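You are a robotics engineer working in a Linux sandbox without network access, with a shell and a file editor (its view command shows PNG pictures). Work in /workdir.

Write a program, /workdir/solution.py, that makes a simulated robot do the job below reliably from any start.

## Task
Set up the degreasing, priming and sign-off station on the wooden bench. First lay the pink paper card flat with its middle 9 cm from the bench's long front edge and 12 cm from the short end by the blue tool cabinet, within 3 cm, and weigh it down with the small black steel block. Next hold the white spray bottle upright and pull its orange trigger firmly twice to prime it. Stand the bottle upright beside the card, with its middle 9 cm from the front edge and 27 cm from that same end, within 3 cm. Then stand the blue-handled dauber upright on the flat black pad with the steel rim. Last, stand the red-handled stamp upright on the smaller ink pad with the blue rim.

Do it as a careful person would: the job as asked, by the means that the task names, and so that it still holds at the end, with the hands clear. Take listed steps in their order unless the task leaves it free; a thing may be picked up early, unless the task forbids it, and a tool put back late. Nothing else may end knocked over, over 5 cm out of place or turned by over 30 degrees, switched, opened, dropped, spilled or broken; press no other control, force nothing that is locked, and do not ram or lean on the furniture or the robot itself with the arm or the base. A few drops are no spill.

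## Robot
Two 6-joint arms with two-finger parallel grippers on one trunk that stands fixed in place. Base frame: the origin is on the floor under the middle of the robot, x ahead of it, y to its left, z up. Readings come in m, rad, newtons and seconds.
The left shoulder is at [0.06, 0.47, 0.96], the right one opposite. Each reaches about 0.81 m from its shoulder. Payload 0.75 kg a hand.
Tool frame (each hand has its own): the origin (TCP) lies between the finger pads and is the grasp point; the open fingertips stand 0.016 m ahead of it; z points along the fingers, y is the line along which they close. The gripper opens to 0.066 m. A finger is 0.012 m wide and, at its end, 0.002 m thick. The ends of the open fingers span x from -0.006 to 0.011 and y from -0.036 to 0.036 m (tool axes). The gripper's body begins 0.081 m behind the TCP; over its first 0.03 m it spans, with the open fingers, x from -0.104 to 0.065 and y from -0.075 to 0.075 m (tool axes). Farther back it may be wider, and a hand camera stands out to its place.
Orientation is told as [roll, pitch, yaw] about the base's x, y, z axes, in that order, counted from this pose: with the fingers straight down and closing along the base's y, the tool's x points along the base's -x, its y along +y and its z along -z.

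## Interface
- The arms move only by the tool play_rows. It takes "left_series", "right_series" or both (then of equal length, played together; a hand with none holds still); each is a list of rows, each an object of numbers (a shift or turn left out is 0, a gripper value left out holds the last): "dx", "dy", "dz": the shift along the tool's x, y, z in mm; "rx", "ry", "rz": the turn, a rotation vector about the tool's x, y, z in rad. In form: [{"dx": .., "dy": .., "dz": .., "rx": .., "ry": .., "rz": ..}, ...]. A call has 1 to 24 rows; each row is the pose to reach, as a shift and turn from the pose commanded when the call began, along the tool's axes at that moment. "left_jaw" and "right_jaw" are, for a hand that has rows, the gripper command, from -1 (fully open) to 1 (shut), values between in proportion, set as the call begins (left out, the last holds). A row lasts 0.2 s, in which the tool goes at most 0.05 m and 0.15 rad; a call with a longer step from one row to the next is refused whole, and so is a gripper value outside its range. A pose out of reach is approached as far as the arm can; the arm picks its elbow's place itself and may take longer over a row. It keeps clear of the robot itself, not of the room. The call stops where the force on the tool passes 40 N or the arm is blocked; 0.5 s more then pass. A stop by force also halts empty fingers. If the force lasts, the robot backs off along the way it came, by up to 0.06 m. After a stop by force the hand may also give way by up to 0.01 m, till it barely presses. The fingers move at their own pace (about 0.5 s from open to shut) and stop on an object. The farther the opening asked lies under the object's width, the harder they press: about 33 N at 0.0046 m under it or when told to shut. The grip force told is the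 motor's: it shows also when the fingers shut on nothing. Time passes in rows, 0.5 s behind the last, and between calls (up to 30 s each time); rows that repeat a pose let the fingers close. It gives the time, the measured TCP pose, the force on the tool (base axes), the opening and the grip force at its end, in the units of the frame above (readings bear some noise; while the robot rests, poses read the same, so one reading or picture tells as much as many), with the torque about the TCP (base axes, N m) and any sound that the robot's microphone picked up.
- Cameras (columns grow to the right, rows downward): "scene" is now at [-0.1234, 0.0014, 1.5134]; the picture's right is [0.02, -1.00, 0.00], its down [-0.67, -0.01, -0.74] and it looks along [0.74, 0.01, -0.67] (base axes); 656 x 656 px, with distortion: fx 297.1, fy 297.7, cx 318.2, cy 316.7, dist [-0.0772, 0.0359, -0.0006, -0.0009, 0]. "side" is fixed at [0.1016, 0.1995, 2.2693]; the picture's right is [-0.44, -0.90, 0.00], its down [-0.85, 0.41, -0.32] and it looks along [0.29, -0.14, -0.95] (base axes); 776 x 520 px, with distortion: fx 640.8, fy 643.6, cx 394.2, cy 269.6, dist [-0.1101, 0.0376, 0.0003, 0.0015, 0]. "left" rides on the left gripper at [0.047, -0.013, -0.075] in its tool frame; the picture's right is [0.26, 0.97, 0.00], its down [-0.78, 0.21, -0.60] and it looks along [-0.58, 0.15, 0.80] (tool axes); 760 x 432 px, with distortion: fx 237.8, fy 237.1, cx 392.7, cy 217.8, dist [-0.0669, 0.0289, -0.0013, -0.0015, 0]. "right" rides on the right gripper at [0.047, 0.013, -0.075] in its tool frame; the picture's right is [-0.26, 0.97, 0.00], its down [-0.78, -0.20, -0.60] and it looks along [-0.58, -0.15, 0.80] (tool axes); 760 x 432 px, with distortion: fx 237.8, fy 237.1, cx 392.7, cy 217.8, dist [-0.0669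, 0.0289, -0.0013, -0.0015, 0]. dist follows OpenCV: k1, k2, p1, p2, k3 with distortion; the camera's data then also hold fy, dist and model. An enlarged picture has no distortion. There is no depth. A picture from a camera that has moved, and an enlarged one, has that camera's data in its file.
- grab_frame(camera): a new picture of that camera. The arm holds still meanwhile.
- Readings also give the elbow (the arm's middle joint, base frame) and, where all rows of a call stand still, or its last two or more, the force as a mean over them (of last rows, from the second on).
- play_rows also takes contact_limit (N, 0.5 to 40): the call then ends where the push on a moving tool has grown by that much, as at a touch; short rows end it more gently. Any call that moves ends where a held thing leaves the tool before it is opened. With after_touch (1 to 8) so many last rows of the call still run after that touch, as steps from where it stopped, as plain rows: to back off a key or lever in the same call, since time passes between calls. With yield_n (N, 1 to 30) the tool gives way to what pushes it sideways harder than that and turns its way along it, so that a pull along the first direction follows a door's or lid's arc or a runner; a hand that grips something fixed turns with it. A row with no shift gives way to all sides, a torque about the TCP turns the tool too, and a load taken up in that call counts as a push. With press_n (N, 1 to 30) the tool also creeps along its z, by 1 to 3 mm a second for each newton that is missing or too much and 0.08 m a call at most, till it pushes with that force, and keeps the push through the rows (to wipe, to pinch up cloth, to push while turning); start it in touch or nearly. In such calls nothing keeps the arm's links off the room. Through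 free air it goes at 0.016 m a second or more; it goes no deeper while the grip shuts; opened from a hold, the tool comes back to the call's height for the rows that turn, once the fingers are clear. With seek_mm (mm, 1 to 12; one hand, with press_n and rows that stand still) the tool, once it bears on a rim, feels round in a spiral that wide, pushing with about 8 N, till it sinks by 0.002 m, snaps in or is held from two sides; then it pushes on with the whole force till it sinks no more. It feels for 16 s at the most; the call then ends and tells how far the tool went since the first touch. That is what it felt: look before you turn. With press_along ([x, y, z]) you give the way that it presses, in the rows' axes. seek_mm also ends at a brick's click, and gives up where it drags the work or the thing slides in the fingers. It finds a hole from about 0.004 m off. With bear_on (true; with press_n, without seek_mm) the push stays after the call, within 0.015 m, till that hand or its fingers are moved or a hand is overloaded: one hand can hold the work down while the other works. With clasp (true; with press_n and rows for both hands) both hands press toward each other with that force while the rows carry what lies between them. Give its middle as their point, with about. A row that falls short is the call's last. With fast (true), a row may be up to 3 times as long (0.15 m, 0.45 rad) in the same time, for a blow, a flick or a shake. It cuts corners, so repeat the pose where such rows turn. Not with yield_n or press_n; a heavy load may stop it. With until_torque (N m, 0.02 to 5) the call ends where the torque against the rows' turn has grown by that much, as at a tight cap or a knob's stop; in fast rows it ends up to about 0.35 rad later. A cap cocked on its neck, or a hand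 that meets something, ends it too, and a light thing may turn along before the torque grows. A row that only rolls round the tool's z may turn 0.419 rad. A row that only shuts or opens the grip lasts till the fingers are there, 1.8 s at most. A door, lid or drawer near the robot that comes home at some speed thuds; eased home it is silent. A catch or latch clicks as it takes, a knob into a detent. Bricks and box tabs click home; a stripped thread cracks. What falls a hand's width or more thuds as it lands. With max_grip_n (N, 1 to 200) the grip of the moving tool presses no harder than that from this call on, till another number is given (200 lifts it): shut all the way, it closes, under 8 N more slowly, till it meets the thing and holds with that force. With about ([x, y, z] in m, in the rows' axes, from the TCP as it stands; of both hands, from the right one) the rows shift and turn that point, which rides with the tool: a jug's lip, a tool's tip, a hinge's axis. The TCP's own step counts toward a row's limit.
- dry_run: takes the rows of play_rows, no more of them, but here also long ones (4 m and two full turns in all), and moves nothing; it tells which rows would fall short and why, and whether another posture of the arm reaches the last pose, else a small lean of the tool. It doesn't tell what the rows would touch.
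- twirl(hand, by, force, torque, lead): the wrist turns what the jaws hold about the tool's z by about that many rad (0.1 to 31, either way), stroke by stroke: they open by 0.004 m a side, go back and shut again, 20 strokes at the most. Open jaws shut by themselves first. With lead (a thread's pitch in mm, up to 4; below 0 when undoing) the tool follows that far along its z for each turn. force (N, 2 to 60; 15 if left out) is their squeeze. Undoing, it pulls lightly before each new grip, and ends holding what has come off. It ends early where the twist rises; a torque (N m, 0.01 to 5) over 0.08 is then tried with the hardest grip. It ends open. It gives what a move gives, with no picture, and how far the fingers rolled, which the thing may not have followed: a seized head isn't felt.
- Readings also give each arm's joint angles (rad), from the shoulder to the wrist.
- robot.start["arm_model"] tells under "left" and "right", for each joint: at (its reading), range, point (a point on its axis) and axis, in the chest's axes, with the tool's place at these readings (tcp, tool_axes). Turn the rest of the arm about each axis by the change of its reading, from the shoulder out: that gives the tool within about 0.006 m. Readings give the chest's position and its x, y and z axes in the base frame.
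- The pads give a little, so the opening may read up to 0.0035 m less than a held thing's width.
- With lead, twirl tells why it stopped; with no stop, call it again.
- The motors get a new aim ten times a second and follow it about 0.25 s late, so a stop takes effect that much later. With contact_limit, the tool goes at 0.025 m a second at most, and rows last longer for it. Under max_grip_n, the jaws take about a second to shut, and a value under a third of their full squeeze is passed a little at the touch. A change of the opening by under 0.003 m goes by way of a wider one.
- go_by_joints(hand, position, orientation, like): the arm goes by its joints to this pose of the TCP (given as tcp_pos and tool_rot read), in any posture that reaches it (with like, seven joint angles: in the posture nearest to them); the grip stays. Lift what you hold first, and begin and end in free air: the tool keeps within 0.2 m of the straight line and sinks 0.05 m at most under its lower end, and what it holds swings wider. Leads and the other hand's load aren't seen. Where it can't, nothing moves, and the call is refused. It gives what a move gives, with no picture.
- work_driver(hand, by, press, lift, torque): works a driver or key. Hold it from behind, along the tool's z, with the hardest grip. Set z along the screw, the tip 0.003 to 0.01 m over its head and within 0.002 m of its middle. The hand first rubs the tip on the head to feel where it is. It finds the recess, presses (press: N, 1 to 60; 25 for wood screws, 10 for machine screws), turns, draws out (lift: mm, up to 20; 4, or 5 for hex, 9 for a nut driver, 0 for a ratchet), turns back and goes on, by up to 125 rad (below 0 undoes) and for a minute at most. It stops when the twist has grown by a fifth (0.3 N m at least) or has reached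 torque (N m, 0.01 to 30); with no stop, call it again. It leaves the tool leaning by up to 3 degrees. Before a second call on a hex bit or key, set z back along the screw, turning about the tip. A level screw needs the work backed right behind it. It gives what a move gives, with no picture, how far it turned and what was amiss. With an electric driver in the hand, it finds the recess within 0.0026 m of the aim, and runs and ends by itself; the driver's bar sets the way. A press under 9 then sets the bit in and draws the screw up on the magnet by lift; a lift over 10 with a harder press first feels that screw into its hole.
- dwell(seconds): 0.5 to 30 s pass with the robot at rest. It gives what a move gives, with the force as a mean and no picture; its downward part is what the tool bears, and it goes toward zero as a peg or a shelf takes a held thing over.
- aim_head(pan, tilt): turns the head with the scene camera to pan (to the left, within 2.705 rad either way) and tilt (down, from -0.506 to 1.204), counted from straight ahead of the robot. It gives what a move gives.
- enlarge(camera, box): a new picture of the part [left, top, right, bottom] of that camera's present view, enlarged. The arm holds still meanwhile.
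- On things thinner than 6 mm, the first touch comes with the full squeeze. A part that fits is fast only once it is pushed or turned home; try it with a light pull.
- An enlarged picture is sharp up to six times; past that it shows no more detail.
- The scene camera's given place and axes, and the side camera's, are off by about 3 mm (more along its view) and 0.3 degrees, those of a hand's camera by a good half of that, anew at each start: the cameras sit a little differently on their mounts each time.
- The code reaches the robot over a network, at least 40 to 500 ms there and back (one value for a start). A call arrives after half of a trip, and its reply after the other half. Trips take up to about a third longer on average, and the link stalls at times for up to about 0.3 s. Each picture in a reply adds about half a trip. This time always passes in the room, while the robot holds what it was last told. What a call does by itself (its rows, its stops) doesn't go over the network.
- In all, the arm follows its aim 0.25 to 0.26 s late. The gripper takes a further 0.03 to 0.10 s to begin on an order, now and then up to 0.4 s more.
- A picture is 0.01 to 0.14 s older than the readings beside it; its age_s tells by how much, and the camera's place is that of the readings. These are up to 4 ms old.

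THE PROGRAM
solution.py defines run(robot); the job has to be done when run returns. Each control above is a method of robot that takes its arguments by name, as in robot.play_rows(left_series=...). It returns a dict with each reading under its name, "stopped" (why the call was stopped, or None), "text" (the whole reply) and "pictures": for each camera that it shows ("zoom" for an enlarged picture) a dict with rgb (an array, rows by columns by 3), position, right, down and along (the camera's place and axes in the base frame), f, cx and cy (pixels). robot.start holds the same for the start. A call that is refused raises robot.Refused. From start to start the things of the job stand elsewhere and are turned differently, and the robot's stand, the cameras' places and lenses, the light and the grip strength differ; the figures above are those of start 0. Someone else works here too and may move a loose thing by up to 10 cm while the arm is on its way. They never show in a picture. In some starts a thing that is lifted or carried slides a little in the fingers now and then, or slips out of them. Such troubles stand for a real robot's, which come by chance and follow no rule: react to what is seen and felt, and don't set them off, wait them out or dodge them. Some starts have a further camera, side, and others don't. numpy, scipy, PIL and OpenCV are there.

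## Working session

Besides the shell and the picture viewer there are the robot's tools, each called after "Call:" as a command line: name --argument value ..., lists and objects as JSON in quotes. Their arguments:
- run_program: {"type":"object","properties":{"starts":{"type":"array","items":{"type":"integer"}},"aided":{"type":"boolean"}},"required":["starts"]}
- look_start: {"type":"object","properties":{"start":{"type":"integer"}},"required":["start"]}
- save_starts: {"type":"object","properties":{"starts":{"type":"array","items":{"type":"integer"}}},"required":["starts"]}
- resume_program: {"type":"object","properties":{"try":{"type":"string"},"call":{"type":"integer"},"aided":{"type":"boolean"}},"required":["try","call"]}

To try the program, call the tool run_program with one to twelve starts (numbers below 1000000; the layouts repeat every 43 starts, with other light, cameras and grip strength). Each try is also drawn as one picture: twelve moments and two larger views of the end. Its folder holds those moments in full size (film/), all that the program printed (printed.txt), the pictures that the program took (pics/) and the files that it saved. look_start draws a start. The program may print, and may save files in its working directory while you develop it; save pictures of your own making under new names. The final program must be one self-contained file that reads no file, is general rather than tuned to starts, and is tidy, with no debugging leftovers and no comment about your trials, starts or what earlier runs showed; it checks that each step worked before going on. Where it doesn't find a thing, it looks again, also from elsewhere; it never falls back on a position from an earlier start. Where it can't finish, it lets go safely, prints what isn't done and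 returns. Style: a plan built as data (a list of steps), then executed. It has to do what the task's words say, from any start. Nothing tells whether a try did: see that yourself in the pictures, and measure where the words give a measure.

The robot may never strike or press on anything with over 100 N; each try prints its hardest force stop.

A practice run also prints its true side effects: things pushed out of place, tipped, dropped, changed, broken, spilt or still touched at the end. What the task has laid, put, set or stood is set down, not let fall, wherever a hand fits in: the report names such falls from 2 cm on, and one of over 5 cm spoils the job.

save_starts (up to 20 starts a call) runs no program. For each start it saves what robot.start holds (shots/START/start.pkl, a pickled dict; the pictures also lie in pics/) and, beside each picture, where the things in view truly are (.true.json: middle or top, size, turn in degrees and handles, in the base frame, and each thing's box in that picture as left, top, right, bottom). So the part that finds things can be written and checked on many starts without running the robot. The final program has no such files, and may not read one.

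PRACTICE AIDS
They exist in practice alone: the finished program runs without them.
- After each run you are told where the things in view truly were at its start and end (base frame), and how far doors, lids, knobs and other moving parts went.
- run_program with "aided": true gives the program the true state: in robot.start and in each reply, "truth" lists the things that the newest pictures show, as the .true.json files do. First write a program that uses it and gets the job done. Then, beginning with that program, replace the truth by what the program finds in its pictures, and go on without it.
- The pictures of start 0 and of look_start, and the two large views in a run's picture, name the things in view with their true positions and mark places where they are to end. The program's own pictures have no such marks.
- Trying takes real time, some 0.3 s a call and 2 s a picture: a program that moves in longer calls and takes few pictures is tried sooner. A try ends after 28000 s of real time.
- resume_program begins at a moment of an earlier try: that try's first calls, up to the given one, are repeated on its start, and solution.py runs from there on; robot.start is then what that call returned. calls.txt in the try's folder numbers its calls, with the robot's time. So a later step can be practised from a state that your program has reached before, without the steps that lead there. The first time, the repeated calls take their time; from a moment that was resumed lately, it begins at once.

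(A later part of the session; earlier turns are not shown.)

Call:
run_program --starts '[246,230,124,137,144,151,154,166]' --aided true

```text
start 246: the program ran to its end; ended at 320 s after 248 calls; force stops 0; side effects: none; picture: runs/057_start246/film.png
truly, at the start (base frame, m): index card middle [0.43, -0.243, 0.901], turned -180.0 degrees; fitting bench top top [0.73, 0.75, 0.9], turned -90.0 degrees; setting block middle [0.419, -0.429, 0.912], turned -149.0 degrees; spray bottle middle [0.404, -0.086, 1.035], turned 90.0 degrees; spray bottle trigger middle [0.404, -0.122, 1.125], turned to -0.0 degrees (shut 0.0, open 20.0); primer dauber middle [0.442, 0.313, 0.942], turned -180.0 degrees; primer pad middle [0.492, 0.078, 0.909], turned -43.0 degrees; rubber stamp middle [0.527, -0.38, 0.939], turned 61.0 degrees; ink pad middle [0.616, -0.198, 0.907], turned 54.0 degrees; plastic cup middle [0.5, 0.46, 0.95], turned -180.0 degrees; kitchen scale tare button middle [0.464, 0.625, 0.919], slid to -0.0 (shut 0.0, open 0.002); adhesive nozzle middle [0.64, 0.405, 0.93], turned -180.0 degrees; kitchen scale middle [0.55, 0.68, 0.909], turned -90.0 degrees; adhesive nozzle middle [0.67, 0.485, 0.93], turned -180.0 degrees; sponge middle [0.7, 0.3, 0.916]; adhesive nozzle middle [0.745, 0.43, 0.93], turned -180.0 degrees
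truly, at the end (base frame, m): index card middle [0.463, -0.309, 0.901], turned 179.0 degrees; fitting bench top top [0.73, 0.75, 0.9], turned -90.0 degrees; setting block middle [0.465, -0.307, 0.915], turned -121.0 degrees; spray bottle middle [0.471, -0.18, 1.035], turned 93.0 degrees; spray bottle trigger middle [0.473, -0.217, 1.125], turned to -0.0 degrees (shut 0.0, open 20.0); primer dauber middle [0.492, 0.077, 0.961], turned 138.0 degrees; primer pad middle [0.492, 0.078, 0.909], turned -43.0 degrees; rubber stamp middle [0.617, -0.199, 0.953], turned 72.0 degrees; ink pad middle [0.616, -0.198, 0.907], turned 54.0 degrees; kitchen scale tare button middle [0.464, 0.625, 0.919], slid to -0.0 (shut 0.0, open 0.002); plastic cup middle [0.5, 0.46, 0.95], turned -180.0 degrees; kitchen scale middle [0.55, 0.68, 0.909], turned -90.0 degrees
truly, parts that move: spray bottle trigger turns from 0 (shut) to 20 (open) degrees: -0 at the start, -0 to 20 on the way, -0 at the end; kitchen scale tare button slides from 0 (shut) to 2 (open) mm: -0 at the start, -0 to -0 on the way, -0 at the end; warming oven door turns from 0 (shut) to 110 (open) degrees: 0 at the start, 0 to 0 on the way, 0 at the end; warming oven heat dial turns from 0 (shut) to 270 (open) degrees: -0 at the start, -0 to -0 on the way, -0 at the end; right fitting bench drawer slides from 0 (shut) to 465 (open) mm: 0 at the start, 0 to 0 on the way, 0 at the end
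Setback: the card is not to be seen.
All steps are done.
h209 dyaw 0 t1 | slant 0 g30.7 F32 | in 3/20.0 | saw 0 true 3 g28.8 | in 1/20.0 | saw 2 true 1 g28.4 | down: h212 z23 t1 | h209 dyaw 0 t1 | slant 180 g32.8 F0 | down: h209 z23 t1

start 230: the program ran to its end; ended at 288 s after 201 calls; force stops 0; side effects: none; picture: runs/057_start230/film.png
truly, at the start (base frame, m): index card middle [0.476, -0.173, 0.901], turned -180.0 degrees; fitting bench top top [0.78, 0.8, 0.9], turned -90.0 degrees; setting block middle [0.461, -0.386, 0.912], turned 176.0 degrees; spray bottle middle [0.505, -0.059, 1.035], turned 90.0 degrees; spray bottle trigger middle [0.505, -0.095, 1.125], turned to -0.0 degrees (shut 0.0, open 20.0); primer dauber middle [0.535, 0.388, 0.942], turned -134.0 degrees; primer pad middle [0.529, 0.276, 0.909], turned 117.0 degrees; rubber stamp middle [0.579, -0.267, 0.939], turned 56.0 degrees; ink pad middle [0.689, -0.165, 0.907], turned 39.0 degrees
truly, at the end (base frame, m): index card middle [0.519, -0.278, 0.901], turned -180.0 degrees; fitting bench top top [0.78, 0.8, 0.9], turned -90.0 degrees; setting block middle [0.52, -0.276, 0.915], turned -180.0 degrees; spray bottle middle [0.524, -0.132, 1.035], turned 95.0 degrees; spray bottle trigger middle [0.527, -0.168, 1.125], turned to -0.0 degrees (shut 0.0, open 20.0); primer dauber middle [0.527, 0.275, 0.961], turned -95.0 degrees; primer pad middle [0.529, 0.276, 0.909], turned 117.0 degrees; rubber stamp middle [0.69, -0.163, 0.953], turned 38.0 degrees; ink pad middle [0.689, -0.165, 0.907], turned 39.0 degrees; plastic cup middle [0.55, 0.51, 0.95], turned -180.0 degrees; kitchen scale tare button middle [0.514, 0.675, 0.919], slid to -0.0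 (shut 0.0, open 0.002)
truly, parts that move: spray bottle trigger turns from 0 (shut) to 20 (open) degrees: -0 at the start, -0 to 20 on the way, -0 at the end; kitchen scale tare button slides from 0 (shut) to 2 (open) mm: -0 at the start, -0 to -0 on the way, -0 at the end; warming oven door turns from 0 (shut) to 110 (open) degrees: 0 at the start, 0 to 0 on the way, 0 at the end; warming oven heat dial turns from 0 (shut) to 270 (open) degrees: -0 at the start, -0 to -0 on the way, -0 at the end; right fitting bench drawer slides from 0 (shut) to 465 (open) mm: 0 at the start, 0 to 0 on the way, 0 at the end
All steps are done.
h207 dyaw 0 t0 | slant 20 g32.0 F23 | in 6/20.0 | saw 4 true 6 g29.7 | in 3/20.0 | saw 2 true 3 g29.5 | down: h212 z24 t3 | h207 dyaw 1 t0 | slant 180 g32.1 F0 | down: h207 z31 t2

start 124: the program ran to its end; ended at 450 s after 236 calls; force stops 0; side effects: spray tipped; spray on the floor; picture: runs/057_start124/film.png
truly, at the start (base frame, m): index card middle [0.509, -0.088, 0.901], turned 180.0 degrees; fitting bench top top [0.78, 0.85, 0.9], turned -90.0 degrees; setting block middle [0.48, -0.32, 0.912], turned 180.0 degrees; spray bottle middle [0.505, 0.026, 1.035], turned 90.0 degrees; spray bottle trigger middle [0.505, -0.01, 1.125], turned to -0.0 degrees (shut 0.0, open 20.0); primer dauber middle [0.487, 0.31, 0.942], turned -64.0 degrees; primer pad middle [0.513, 0.168, 0.909], turned 114.0 degrees; rubber stamp middle [0.566, -0.299, 0.939], turned -94.0 degrees; ink pad middle [0.542, -0.2, 0.907], turned 17.0 degrees
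truly, at the end (base frame, m): index card middle [0.507, -0.22, 0.901], turned -179.0 degrees; fitting bench top top [0.78, 0.85, 0.9], turned -90.0 degrees; setting block middle [0.512, -0.218, 0.915], turned -177.0 degrees; spray bottle middle [0.574, 0.495, 0.027], turned -164.0 degrees; spray bottle trigger middle [0.634, 0.419, 0.025], turned to -0.0 degrees (shut 0.0, open 20.0); primer dauber middle [0.487, 0.31, 0.942], turned -64.0 degrees; primer pad middle [0.518, 0.207, 0.909], turned 125.0 degrees; rubber stamp middle [0.566, -0.299, 0.939], turned -94.0 degrees; ink pad middle [0.633, -0.193, 0.907], turned 17.0 degrees; plastic cup middle [0.55, 0.56, 0.95], turned 180.0 degrees; kitchen scale tare button middle [0.514, 0.725, 0.919], slid to -0.0 (shut 0.0, open 0.002)
truly, parts that move: spray bottle trigger turns from 0 (shut) to 20 (open) degrees: -0 at the start, -0 to 11.7 on the way, -0 at the end; kitchen scale tare button slides from 0 (shut) to 2 (open) mm: -0 at the start, -0 to -0 on the way, -0 at the end; warming oven heat dial turns from 0 (shut) to 270 (open) degrees: -0 at the start, -0 to -0 on the way, -0 at the end; warming oven door turns from 0 (shut) to 110 (open) degrees: 0 at the start, 0 to 0 on the way, 0 at the end; right fitting bench drawer slides from 0 (shut) to 465 (open) mm: 0 at the start, 0 to 0 on the way, 0 at the end
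Planning anew: the ink pad is not where it was.
Planning anew: the bottle is not where it was.
Setback: no way was found to move the bottle.
Setback: the bottle was not found.
Setback: the bottle was not found.
Setback: the bottle was not found.
Setback: the bottle was not found.
Stopping: there were too many setbacks.
Not done: hold the bottle upright and pull its trigger twice; stand the bottle beside the card; stand the dauber on the primer pad; stand the stamp on the ink pad.
h229 dyaw -1 t7 | slant 20 g30.5 F23 | in 15/11.7 | saw 14 true 15 g30.9 | EASE 12 | saw 14 true 16 g30.9 | EASE 8 | in 16/1.9 | saw 14 true 16 g30.5 | EASE 12 | saw 14 true 16 g30.6 | EASE 8 | down: h236 z-3 t16

start 137: the program ran to its end; ended at 281 s after 198 calls; force stops 0; side effects: none; picture: runs/057_start137/film.png
truly, at the start (base frame, m): index card middle [0.567, -0.18, 0.901], turned -180.0 degrees; fitting bench top top [0.83, 0.75, 0.9], turned -90.0 degrees; setting block middle [0.53, -0.42, 0.912], turned -180.0 degrees; spray bottle middle [0.522, -0.082, 1.035], turned 90.0 degrees; spray bottle trigger middle [0.522, -0.118, 1.125], turned to -0.0 degrees (shut 0.0, open 20.0); primer dauber middle [0.544, 0.274, 0.942], turned 59.0 degrees; primer pad middle [0.572, 0.152, 0.909], turned -117.0 degrees; rubber stamp middle [0.565, -0.301, 0.939], turned 125.0 degrees; ink pad middle [0.733, -0.234, 0.907], turned -83.0 degrees; plastic cup middle [0.6, 0.46, 0.95], turned -180.0 degrees; kitchen scale tare button middle [0.564, 0.625, 0.919], slid to -0.0 (shut 0.0, open 0.002); kitchen scale middle [0.65, 0.68, 0.909], turned -90.0 degrees; adhesive nozzle middle [0.74, 0.405, 0.93], turned -180.0 degrees; adhesive nozzle middle [0.77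, 0.485, 0.93], turned -180.0 degrees
truly, at the end (base frame, m): index card middle [0.569, -0.333, 0.901], turned -175.0 degrees; fitting bench top top [0.83, 0.75, 0.9], turned -90.0 degrees; setting block middle [0.569, -0.331, 0.915], turned 154.0 degrees; spray bottle middle [0.569, -0.182, 1.035], turned 88.0 degrees; spray bottle trigger middle [0.567, -0.218, 1.125], turned to -0.0 degrees (shut 0.0, open 20.0); primer dauber middle [0.569, 0.149, 0.961], turned 64.0 degrees; primer pad middle [0.572, 0.152, 0.909], turned -117.0 degrees; rubber stamp middle [0.734, -0.235, 0.953], turned 118.0 degrees; ink pad middle [0.733, -0.234, 0.907], turned -83.0 degrees; kitchen scale tare button middle [0.564, 0.625, 0.919], slid to -0.0 (shut 0.0, open 0.002); plastic cup middle [0.6, 0.46, 0.95], turned -180.0 degrees
truly, parts that move: spray bottle trigger turns from 0 (shut) to 20 (open) degrees: -0 at the start, -0 to 20 on the way, -0 at the end; kitchen scale tare button slides from 0 (shut) to 2 (open) mm: -0 at the start, -0 to -0 on the way, -0 at the end; warming oven heat dial turns from 0 (shut) to 270 (open) degrees: -0 at the start, -0 to -0 on the way, -0 at the end; warming oven door turns from 0 (shut) to 110 (open) degrees: 0 at the start, 0 to 0 on the way, 0 at the end; right fitting bench drawer slides from 0 (shut) to 465 (open) mm: 0 at the start, 0 to 0 on the way, 0 at the end
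Planning anew: the card is not where it was.
All steps are done.
h206 dyaw 0 t0 | slant 20 g31.6 F33 | in 1/20.0 | saw 0 true 1 g31.6 | in 1/20.0 | saw 0 true 1 g31.6 | down: h207 z26 t1 | h206 dyaw 0 t0 | slant 172 g32.3 F0 | down: h208 z30 t1

start 144: the program ran to its end; ended at 274 s after 195 calls; force stops 0; side effects: none; picture: runs/057_start144/film.png
truly, at the start (base frame, m): index card middle [0.476, -0.173, 0.901], turned -180.0 degrees; fitting bench top top [0.78, 0.8, 0.9], turned -90.0 degrees; setting block middle [0.461, -0.386, 0.912], turned 176.0 degrees; spray bottle middle [0.505, -0.059, 1.035], turned 90.0 degrees; spray bottle trigger middle [0.505, -0.095, 1.125], turned to -0.0 degrees (shut 0.0, open 20.0); primer dauber middle [0.535, 0.388, 0.942], turned -134.0 degrees; primer pad middle [0.529, 0.276, 0.909], turned 117.0 degrees; rubber stamp middle [0.579, -0.267, 0.939], turned 56.0 degrees; ink pad middle [0.689, -0.165, 0.907], turned 39.0 degrees
truly, at the end (base frame, m): index card middle [0.52, -0.279, 0.901], turned 179.0 degrees; fitting bench top top [0.78, 0.8, 0.9], turned -90.0 degrees; setting block middle [0.519, -0.28, 0.915], turned 178.0 degrees; spray bottle middle [0.523, -0.134, 1.035], turned 93.0 degrees; spray bottle trigger middle [0.524, -0.17, 1.125], turned to -0.0 degrees (shut 0.0, open 20.0); primer dauber middle [0.529, 0.275, 0.961], turned -105.0 degrees; primer pad middle [0.529, 0.276, 0.909], turned 117.0 degrees; rubber stamp middle [0.691, -0.165, 0.953], turned 43.0 degrees; ink pad middle [0.689, -0.165, 0.907], turned 38.0 degrees; plastic cup middle [0.55, 0.51, 0.95], turned -180.0 degrees; kitchen scale tare button middle [0.514, 0.675, 0.919], slid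 to -0.0 (shut 0.0, open 0.002); kitchen scale middle [0.6, 0.73, 0.909], turned -90.0 degrees
truly, parts that move: spray bottle trigger turns from 0 (shut) to 20 (open) degrees: -0 at the start, -0 to 20 on the way, -0 at the end; kitchen scale tare button slides from 0 (shut) to 2 (open) mm: -0 at the start, -0 to -0 on the way, -0 at the end; warming oven heat dial turns from 0 (shut) to 270 (open) degrees: -0 at the start, -0 to -0 on the way, -0 at the end; warming oven door turns from 0 (shut) to 110 (open) degrees: 0 at the start, 0 to 0 on the way, 0 at the end; right fitting bench drawer slides from 0 (shut) to 465 (open) mm: 0 at the start, 0 to 0 on the way, 0 at the end
All steps are done.
h209 dyaw 0 t0 | slant 20 g32.5 F33 | in 1/20.0 | saw 0 true 0 g32.5 | in 0/20.0 | saw 0 true 0 g32.5 | down: h209 z28 t0 | h209 dyaw 1 t1 | slant 180 g31.8 F0 | down: h209 z29 t1

start 151: the program ran to its end; ended at 284 s after 199 calls; force stops 0; side effects: none; picture: runs/057_start151/film.png
truly, at the start (base frame, m): index card middle [0.483, -0.146, 0.901], turned -180.0 degrees; fitting bench top top [0.78, 0.8, 0.9], turned -90.0 degrees; setting block middle [0.521, -0.375, 0.912], turned -5.0 degrees; spray bottle middle [0.524, -0.04, 1.035], turned 90.0 degrees; spray bottle trigger middle [0.524, -0.076, 1.125], turned to -0.0 degrees (shut 0.0, open 20.0); primer dauber middle [0.518, 0.291, 0.942], turned 177.0 degrees; primer pad middle [0.546, 0.121, 0.909], turned 69.0 degrees; rubber stamp middle [0.498, -0.255, 0.939], turned -48.0 degrees; ink pad middle [0.697, -0.296, 0.907], turned 124.0 degrees; plastic cup middle [0.55, 0.51, 0.95], turned -180.0 degrees; kitchen scale tare button middle [0.514, 0.675, 0.919],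 slid to -0.0 (shut 0.0, open 0.002); adhesive nozzle middle [0.69, 0.455, 0.93], turned -180.0 degrees; adhesive nozzle middle [0.72, 0.535, 0.93], turned -180.0 degrees; kitchen scale middle [0.6, 0.73, 0.909], turned -90.0 degrees; sponge middle [0.75, 0.35, 0.916]
truly, at the end (base frame, m): index card middle [0.521, -0.281, 0.901], turned 178.0 degrees; fitting bench top top [0.78, 0.8, 0.9], turned -90.0 degrees; setting block middle [0.524, -0.28, 0.915], turned -3.0 degrees; spray bottle middle [0.525, -0.131, 1.035], turned 101.0 degrees; spray bottle trigger middle [0.532, -0.167, 1.125], turned to -0.0 degrees (shut 0.0, open 20.0); primer dauber middle [0.543, 0.119, 0.961], turned 108.0 degrees; primer pad middle [0.546, 0.121, 0.909], turned 69.0 degrees; rubber stamp middle [0.691, -0.296, 0.953], turned -94.0 degrees; ink pad middle [0.698, -0.296, 0.907], turned 124.0 degrees; plastic cup middle [0.55, 0.51, 0.95], turned -180.0 degrees; kitchen scale tare button middle [0.514, 0.675, 0.919], slid to -0.0 (shut 0.0, open 0.002)
truly, parts that move: spray bottle trigger turns from 0 (shut) to 20 (open) degrees: -0 at the start, -0 to 20 on the way, -0 at the end; kitchen scale tare button slides from 0 (shut) to 2 (open) mm: -0 at the start, -0 to -0 on the way, -0 at the end; warming oven heat dial turns from 0 (shut) to 270 (open) degrees: -0 at the start, -0 to -0 on the way, -0 at the end; warming oven door turns from 0 (shut) to 110 (open) degrees: 0 at the start, 0 to 0 on the way, 0 at the end; right fitting bench drawer slides from 0 (shut) to 465 (open) mm: 0 at the start, 0 to 0 on the way, 0 at the end
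All steps are done.
h209 dyaw 0 t1 | slant 20 g32.0 F33 | in 1/20.0 | saw 0 true 1 g32.0 | in 1/20.0 | saw 0 true 1 g32.0 | down: h210 z27 t1 | h208 dyaw 0 t0 | slant 172 g32.1 F0 | down: h209 z24 t1

start 154: the program ran to its end; ended at 250 s after 174 calls; force stops 0; side effects: none; picture: runs/057_start154/film.png
truly, at the start (base frame, m): index card middle [0.446, -0.249, 0.901], turned 180.0 degrees; fitting bench top top [0.73, 0.75, 0.9], turned -90.0 degrees; setting block middle [0.479, -0.429, 0.912], turned -118.0 degrees; spray bottle middle [0.456, -0.095, 1.035], turned 90.0 degrees; spray bottle trigger middle [0.456, -0.131, 1.125], turned to -0.0 degrees (shut 0.0, open 20.0); primer dauber middle [0.413, 0.211, 0.942], turned 145.0 degrees; primer pad middle [0.419, 0.024, 0.909], turned 90.0 degrees; rubber stamp middle [0.547, -0.323, 0.939], turned 84.0 degrees; ink pad middle [0.638, -0.192, 0.907], turned 6.0 degrees; plastic cup middle [0.5, 0.46, 0.95], turned 180.0 degrees; kitchen scale tare button middle [0.464, 0.625, 0.919], slid to -0.0 (shut 0.0, open 0.002); adhesive nozzle middle [0.64, 0.405, 0.93], turned 180.0 degrees; kitchen scale middle [0.55, 0.68, 0.909], turned -90.0 degrees; adhesive nozzle middle [0.67, 0.485, 0.93], turned 180.0 degrees; sponge middle [0.7, 0.3, 0.916]; adhesive nozzle middle [0.745, 0.43, 0.93], turned 180.0 degrees
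truly, at the end (base frame, m): index card middle [0.466, -0.324, 0.901], turned -180.0 degrees; fitting bench top top [0.73, 0.75, 0.9], turned -90.0 degrees; setting block middle [0.469, -0.32, 0.915], turned -122.0 degrees; spray bottle middle [0.47, -0.184, 1.035], turned 90.0 degrees; spray bottle trigger middle [0.469, -0.221, 1.125], turned to -0.0 degrees (shut 0.0, open 20.0); primer dauber middle [0.416, 0.021, 0.961], turned 93.0 degrees; primer pad middle [0.419, 0.024, 0.909], turned 90.0 degrees; rubber stamp middle [0.639, -0.192, 0.953], turned 60.0 degrees; ink pad middle [0.638, -0.192, 0.907], turned 6.0 degrees; plastic cup middle [0.5, 0.46, 0.95], turned 180.0 degrees; kitchen scale tare button middle [0.464, 0.625, 0.919], slid to -0.0 (shut 0.0, open 0.002); kitchen scale middle [0.55, 0.68, 0.909], turned -90.0 degrees
truly, parts that move: spray bottle trigger turns from 0 (shut) to 20 (open) degrees: -0 at the start, -0 to 20 on the way, -0 at the end; kitchen scale tare button slides from 0 (shut) to 2 (open) mm: -0 at the start, -0 to -0 on the way, -0 at the end; warming oven door turns from 0 (shut) to 110 (open) degrees: 0 at the start, 0 to 0 on the way, 0 at the end; warming oven heat dial turns from 0 (shut) to 270 (open) degrees: -0 at the start, -0 to -0 on the way, -0 at the end; right fitting bench drawer slides from 0 (shut) to 465 (open) mm: 0 at the start, 0 to 0 on the way, 0 at the end
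All steps are done.
h207 dyaw 0 t0 | slant 20 g31.6 F33 | in 2/20.0 | saw 2 true 2 g29.9 | in 2/20.0 | saw 0 true 2 g29.9 | down: h209 z26 t2 | h210 dyaw 1 t0 | slant 180 g31.4 F0 | down: h210 z29 t1

start 166: the program ran to its end; ended at 332 s after 176 calls; force stops 0; side effects: none; picture: runs/057_start166/film.png
truly, at the start (base frame, m): index card middle [0.481, -0.26, 0.901], turned -180.0 degrees; fitting bench top top [0.78, 0.8, 0.9], turned -90.0 degrees; setting block middle [0.503, -0.382, 0.912], turned -6.0 degrees; spray bottle middle [0.517, -0.016, 1.035], turned 90.0 degrees; spray bottle trigger middle [0.517, -0.052, 1.125], turned to -0.0 degrees (shut 0.0, open 20.0); primer dauber middle [0.458, 0.294, 0.942], turned 67.0 degrees; primer pad middle [0.551, 0.132, 0.909], turned 144.0 degrees; rubber stamp middle [0.627, -0.352, 0.939], turned 163.0 degrees; ink pad middle [0.712, -0.195, 0.907], turned 56.0 degrees; plastic cup middle [0.55, 0.51, 0.95], turned -180.0 degrees; kitchen scale tare button middle [0.514, 0.675, 0.919], slid to -0.0 (shut 0.0, open 0.002); adhesive nozzle middle [0.69, 0.455, 0.93], turned -180.0 degrees; adhesive nozzle middle [0.72, 0.535, 0.93], turned -180.0 degrees; kitchen scale middle [0.6, 0.73, 0.909], turned -90.0 degrees; sponge middle [0.75, 0.35, 0.916]
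truly, at the end (base frame, m): index card middle [0.522, -0.281, 0.901], turned -180.0 degrees; fitting bench top top [0.78, 0.8, 0.9], turned -90.0 degrees; setting block middle [0.525, -0.28, 0.915], turned 1.0 degrees; spray bottle middle [0.517, -0.135, 1.035], turned 99.0 degrees; spray bottle trigger middle [0.523, -0.171, 1.125], turned to -0.0 degrees (shut 0.0, open 20.0); primer dauber middle [0.55, 0.131, 0.961], turned -17.0 degrees; primer pad middle [0.551, 0.132, 0.909], turned 144.0 degrees; rubber stamp middle [0.713, -0.195, 0.953], turned 135.0 degrees; ink pad middle [0.713, -0.195, 0.907], turned 56.0 degrees; plastic cup middle [0.55, 0.51, 0.95], turned -180.0 degrees; kitchen scale tare button middle [0.514, 0.675, 0.919], slid to -0.0 (shut 0.0, open 0.002); kitchen scale middle [0.6, 0.73, 0.909], turned -90.0 degrees
truly, parts that move: spray bottle trigger turns from 0 (shut) to 20 (open) degrees: -0 at the start, -0 to 20 on the way, -0 at the end; kitchen scale tare button slides from 0 (shut) to 2 (open) mm: -0 at the start, -0 to -0 on the way, -0 at the end; right fitting bench drawer slides from 0 (shut) to 465 (open) mm: 0 at the start, 0 to 0 on the way, 0 at the end; warming oven heat dial turns from 0 (shut) to 270 (open) degrees: -0 at the start, -0 to -0 on the way, -0 at the end; warming oven door turns from 0 (shut) to 110 (open) degrees: 0 at the start, 0 to 0 on the way, 0 at the end
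All steps are done.
h205 dyaw 0 t0 | slant 20 g32.0 F32 | in 4/20.0 | saw 4 true 4 g31.9 | in 6/20.0 | saw 4 true 5 g31.4 | down: h209 z23 t5 | h208 dyaw 1 t0 | slant 179 g32.7 F0 | down: h209 z30 t1
```

```bash
cd /workdir; n=$(grep -n "STEP hold" runs/057_start124/trace.txt | head -1 | cut -d: -f1); sed -n "$n,+95p" runs/057_start124/trace.txt | grep -v "look\|hand bottle" | sed -E 's/ dq \[.*lead/ L/' | cut -c1-160 | tail -n +14
```

```text
[68]    at [500.9  58.2 203.9] miss [ 1.1  0.7 -1.1] [ 0.1 -0.3 -0.3] L [  8.  12. -12.  -5. -10.  -0.]
[70] play l 2  t 108.5 F [-13.1, 11.4, -0.1] gap 0.0589 0.1  
[70]    at [505.   37.4 206. ] miss [-1.2 -0.2  1. ] [ 0.   0.1 -0.1] L [  7.  16. -13.   9.  -9. -16.]
[71] play l 1 {'left_jaw': 1.0} t 110.0 F [-9.5, 8.2, -0.2] gap 0.0291 22.7  
[72] play l 6  t 112.3 F [-13.6, 11.7, -10.9] gap 0.0305 22.8  
[72]    at [512.   29.5 228. ] miss [-1.8 -3.1 -2.4] [ 0.2  0.1 -0.6] L [  3. -14. -20.  12.   1. -13.]
[74] play l 6  t 114.2 F [-17.2, 18.7, -8.6] gap 0.0309 22.8  
[74]    at [512.4 -62.7 235.5] miss [-1.1  0.9  5.1] [-0.7 -0.2 -0.3] L [  5.  -9. -21.   2.  -8.  -7.]
[75] play r 1 {'right_jaw': -1.0} t 115.3 F [2.9, -2.5, 4.0] gap 0.0655 0.0  
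[76] play r 19  t 119.7 F [-15.7, -4.2, -3.4] gap 0.0655 0.1  
[76]    at [ 509.6 -188.3  236.7] miss [-4.4 13.5 -7. ] [-1.6  0.6  2.1] L [ 4.  0.  4.  7. -9.  1.]
[78] play r 2  t 121.4 F [-7.9, -3.4, 0.9] gap 0.0655 0.0  
[78]    at [ 513.9 -166.5  242.4] miss [-0.1  0.3  2.1] [ 0.1 -0.1 -0.1] L [  3.   2.   7.   6.  -7. -12.]
[79]   trigger moved [-17.1  -0.  -18. ] z 11.2 [(16, None, [0.902, 1.194]), (None, -0.0, None)]
[80] play r 1 {'right_jaw': 0.88} t 123.4 F [-11.4, -3.1, -2.0] gap 0.003 0.0  
[81] play r 5  t 125.0 F [-19.3, -3.6, -3.0] gap 0.003 0.0  
[81]    at [ 515.1 -150.6  218. ] miss [-1.4 -0.9 -2.7] [-0.3  0.5 -0. ] L [ 4.  3. -7. -9.  2.  4.]
[82] play r 2  t 126.0 F [-12.4, -4.2, -2.6] gap 0.003 0.1  
[82]    at [ 515.3 -149.3  220.8] miss [-1.3  0.4  0. ] [-0.1  0.4  0.1] L [  2.   6. -12.   0.   1.  -0.]
[83]   trigger moved [ 11.1   2.7 -18. ] z -6.8 [(16, None, [0.902, 1.194]), (None, -0.0, None)]
[84] play r 8  t 128.4 F [15.9, 5.2, -0.9] gap 0.003 0.1  
[84]    at [ 494.7 -136.   208.6] miss [-0.2 -1.1  7.1] [ 0.1 -0.9  0.2] L [  5. -29.  14.   7. -11. -13.]
[85] play r 2  t 129.4 F [3.0, 1.1, 4.7] gap 0.003 0.1  
[85]    at [ 496.2 -133.9  196. ] miss [ 1.3  1.1 -5.5] [-0.2  0.1 -0.4] L [ 2.  6.  8. -1. -2.  1.]
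[86] play r 2  t 130.5 F [-0.3, 0.7, -7.6] gap 0.003 0.1  
[86]    at [ 493.2 -136.5  207. ] miss [-1.7 -1.6  5.5] [0.1 0.1 0.2] L [ -1. -26.  -5.  -0.  -0.  -8.]
[87] play r 2  t 131.5 F [-1.7, -0.3, 2.6] gap 0.003 0.1  
[87]    at [ 495.5 -133.2  195.2] miss [ 0.7  1.8 -6.3] [-0.1  0.  -0.1] L [ 1.  7.  6. -0. -4.  1.]
[88]   trigger moved [ 6.  -1.2  2.5] z -4.3 [(16, None, [0.901, 1.193]), (None, -0.0, None)]
[89] play r 4  t 133.1 F [-18.2, -12.8, -3.9] gap 0.0029 0.0  {'heard': 'click'}
[89]    at [514.7 -87.  192.2] miss [ 3.2 -4.6 -6.3] [-0.8  0.8 -0.6] L [ 10.   5. -18.   1.   1.   0.]
[91] play r 6  t 135.0 F [15.7, 6.0, -1.7] gap 0.0031 0.0  
[91]    at [ 499.3 -150.4  209.1] miss [-0.8 -1.3  3.9] [ 0.2 -0.4  0.2] L [ -2. -30.   7.  -9.  -2.   1.]
[94] play l 1 {'left_jaw': 1.0, 'max_grip_n': 12} t 136.7 F [-7.9, 7.2, -6.4] gap 0.031 11.9  
[95] play l 1 {'left_jaw': 1.0, 'max_grip_n': 200} t 138.0 F [-4.2, 5.0, -6.7] gap 0.0309 22.7  
[98] play l 1 {'left_jaw': 1.0, 'max_grip_n': 8} t 139.6 F [-5.6, 6.3, -7.3] gap 0.031 6.8  
[99] play l 1 {'left_jaw': 1.0, 'max_grip_n': 200} t 140.4 F [-5.7, 5.0, -5.9] gap 0.0309 23.3  
[100] play r 2  t 141.6 F [-0.7, 1.0, 3.1] gap 0.0031 0.1  
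[100]    at [ 500.7 -150.5  197.6] miss [ 1.9  0.1 -4.5] [ 0.   0.5 -0.1] L [-1.  6.  4. -3. -1.  3.]
[101] play r 2  t 142.6 F [15.4, 4.2, -1.6] gap 0.0031 0.0  
[101]    at [ 496.3 -150.4  205.4] miss [-2.5  0.1  3.2] [-0.2  0.   0.1] L [  3. -26.   2.  -6.  -2.  -1.]
[102] play r 2  t 143.6 F [-14.9, -3.4, -0.1] gap 0.0031 0.1  
[102]    at [ 501.3 -150.5  200.2] miss [ 2.5  0.1 -2. ] [ 0.1  0.  -0.1] L [-2.  8. -7.  0.  0. -3.]
[103] play r 2  t 144.6 F [12.0, 3.7, -3.1] gap 0.0031 0.1  
[103]    at [ 496.6 -150.6  204.8] miss [-2.2  0.   2.6] [-0.2  0.1  0.3] L [  4. -28.   7.  -0.  -2.  -7.]
[104]   trigger moved [ 1.8 -0.3  1.5] z -5.6 [(16, None, [0.898, 1.19]), (None, -0.0, None)]
[105] play r 2  t 145.7 F [-12.8, -6.7, -1.0] gap 0.0031 0.0  
[105]    at [ 502.3 -138.   199.5] miss [ 1.6 -0.2 -3. ] [ 0.  -0.1 -0. ] L [  5.   7.  -8.   6. -12.  -7.]
[106] play r 2  t 146.8 F [9.0, 2.4, -4.5] gap 0.0031 0.0  
[106]    at [ 500.1 -138.4  205.4] miss [-0.6 -0.6  2.9] [-0.1 -0.4  0.1] L [  7. -31.   2.   3. -13.  -2.]
[107] play r 2  t 147.8 F [0.0, -0.4, 3.8] gap 0.0031 0.0  
[107]    at [ 500.9 -137.1  205.1] miss [0.2 0.7 2.7] [ 0.4 -0.4 -0.5] L [ 4.  5.  8. -1. -6.  0.]
[108]   trigger moved [ 0.4 -0.1 -0. ] z -5.6 [(16, None, [0.898, 1.19]), (None, -0.0, None)]
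[109] play r 4  t 149.3 F [-14.8, -11.4, -3.7] gap 0.0029 0.0  {'heard': 'click'}
[109]    at [517.1 -87.7 185. ] miss [  5.5  -3.6 -12.2] [-0.7  1.3 -0.3] L [14. -3. -8.  7. -9.  1.]
[111] play r 6  t 151.4 F [15.2, 6.4, -1.8] gap 0.003 0.1  
[111]    at [ 497.  -150.3  201.4] miss [ 0.1 -0.1 -2.2] [-0.5  0.1  0.3] L [ -1. -29.  11.   1.   0.  -6.]
[114] play l 1 {'left_jaw': 1.0, 'max_grip_n': 12} t 152.5 F [2.4, -4.7, -3.7] gap 0.0306 12.1  
[115] play l 1 {'left_jaw': 1.0, 'max_grip_n': 200} t 153.3 F [1.5, -2.9, -4.2] gap 0.0306 22.2  
[118] play l 1 {'left_jaw': 1.0, 'max_grip_n': 8} t 154.4 F [1.9, -2.7, -4.4] gap 0.0307 7.5  
[119] play l 1 {'left_jaw': 1.0, 'max_grip_n': 200} t 155.7 F [-2.1, 0.6, -5.7] gap 0.0306 22.7  
[120] play r 3  t 156.9 F [14.2, 5.2, -0.7] gap 0.003 0.0  
[120]    at [ 490.8 -185.3  206.8] miss [ 1.6 -0.5 -0.7] [0.2 0.1 0.2] L [  2. -31.  12.  -1.  -6.  -5.]
[121] play r 20  t 161.6 F [7.8, -0.9, 7.2] gap 0.003 0.1  
[121]    at [ 281.6 -536.1  247.1] miss [ 1.9  1.2 -1. ] [ 1.2 -0.7  0.4] L [ 21. -14.   8. -32.   3.  13.]
[121] DONE True {'bottle': [79.0, 278.0]}
[121] STEP stand the bottle beside the card
[123] play l 6  t 163.6 F [4.1, -3.2, 2.2] gap 0.0308 23.2  
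[123]    at [512.6 -67.1 228.3] miss [ 1.4  1.6 -3.4] [ 0.3 -0.   0. ] L [ 4. -6.  2. -8. -7. -5.]
[124] play l 6  t 165.4 F [12.6, -12.2, 8.8] gap 0.0308 22.3  
[124]    at [512.3 -66.4 228.3] miss [1.2 2.3 2.6] [-0.2 -0.2  0.2] L [  3.   6.  20.  -4.  -3. -13.]
[125] play l 1 {'left_jaw': -0.48} t 166.4 F [4.4, -3.3, 3.2] gap 0.0491 0.3  
[126] play l 6  t 168.2 F [18.7, -18.9, -7.5] gap 0.049 0.3  
[126]    at [498.  -20.3 207.4] miss [  1.5   3.4 -13.8] [1.1 0.8 0.4] L [ -2. -49.  -2.  -4.   6.  -7.]
```

View /workdir/runs/057_start124/film.png

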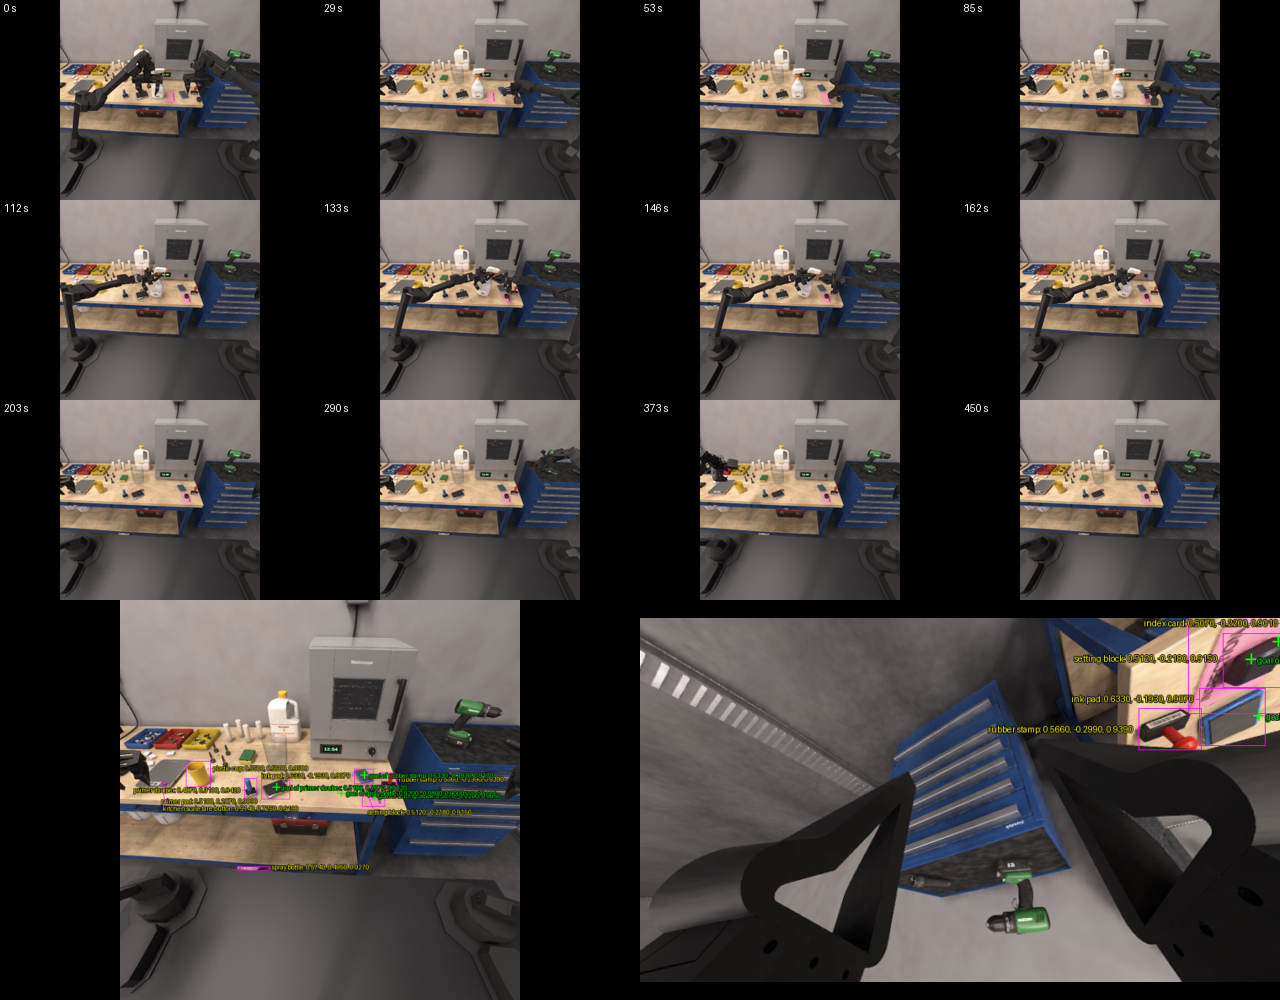

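```bash
cd /workdir; for f in runs/05[67]_*/trace.txt; do echo -n "$(basename $(dirname $f)): "; grep -A1 "heard': 'click" $f | grep " at " | sed -E 's/.*miss \[([^]]*)\].*/\1/' | awk '{printf "(%.0f z%.0f) ", sqrt($1*$1+$2*$2), $3}'; echo; done
```

```text
056_start124: (26 z5) (25 z3) (22 z7) (22 z5) (21 z4) (21 z7) (26 z5) (26 z3) 
056_start133: (15 z4) (15 z5) (16 z4) (16 z6) (9 z5) (11 z5) (11 z4) (10 z4) 
056_start135: (22 z5) (22 z-1) (14 z6) (13 z-0) (20 z6) (20 z10) (15 z6) (15 z11) 
056_start141: (18 z1) (19 z3) (24 z-2) (21 z1) (13 z-1) (14 z1) (14 z2) (15 z3) 
056_start246: (29 z-3) (30 z2) (24 z1) (25 z1) (17 z1) (18 z-0) (17 z1) (16 z-5) 
057_start124: (6 z-6) (7 z-12) 
057_start137: (27 z2) (28 z2) 
057_start144: (25 z2) (24 z2) 
057_start151: (28 z4) (27 z2) 
057_start154: (23 z0) (22 z1) 
057_start166: (28 z3) (26 z6) 
057_start230: (20 z2) (20 z-4) 
057_start246: (25 z0) (23 z-2) 
```

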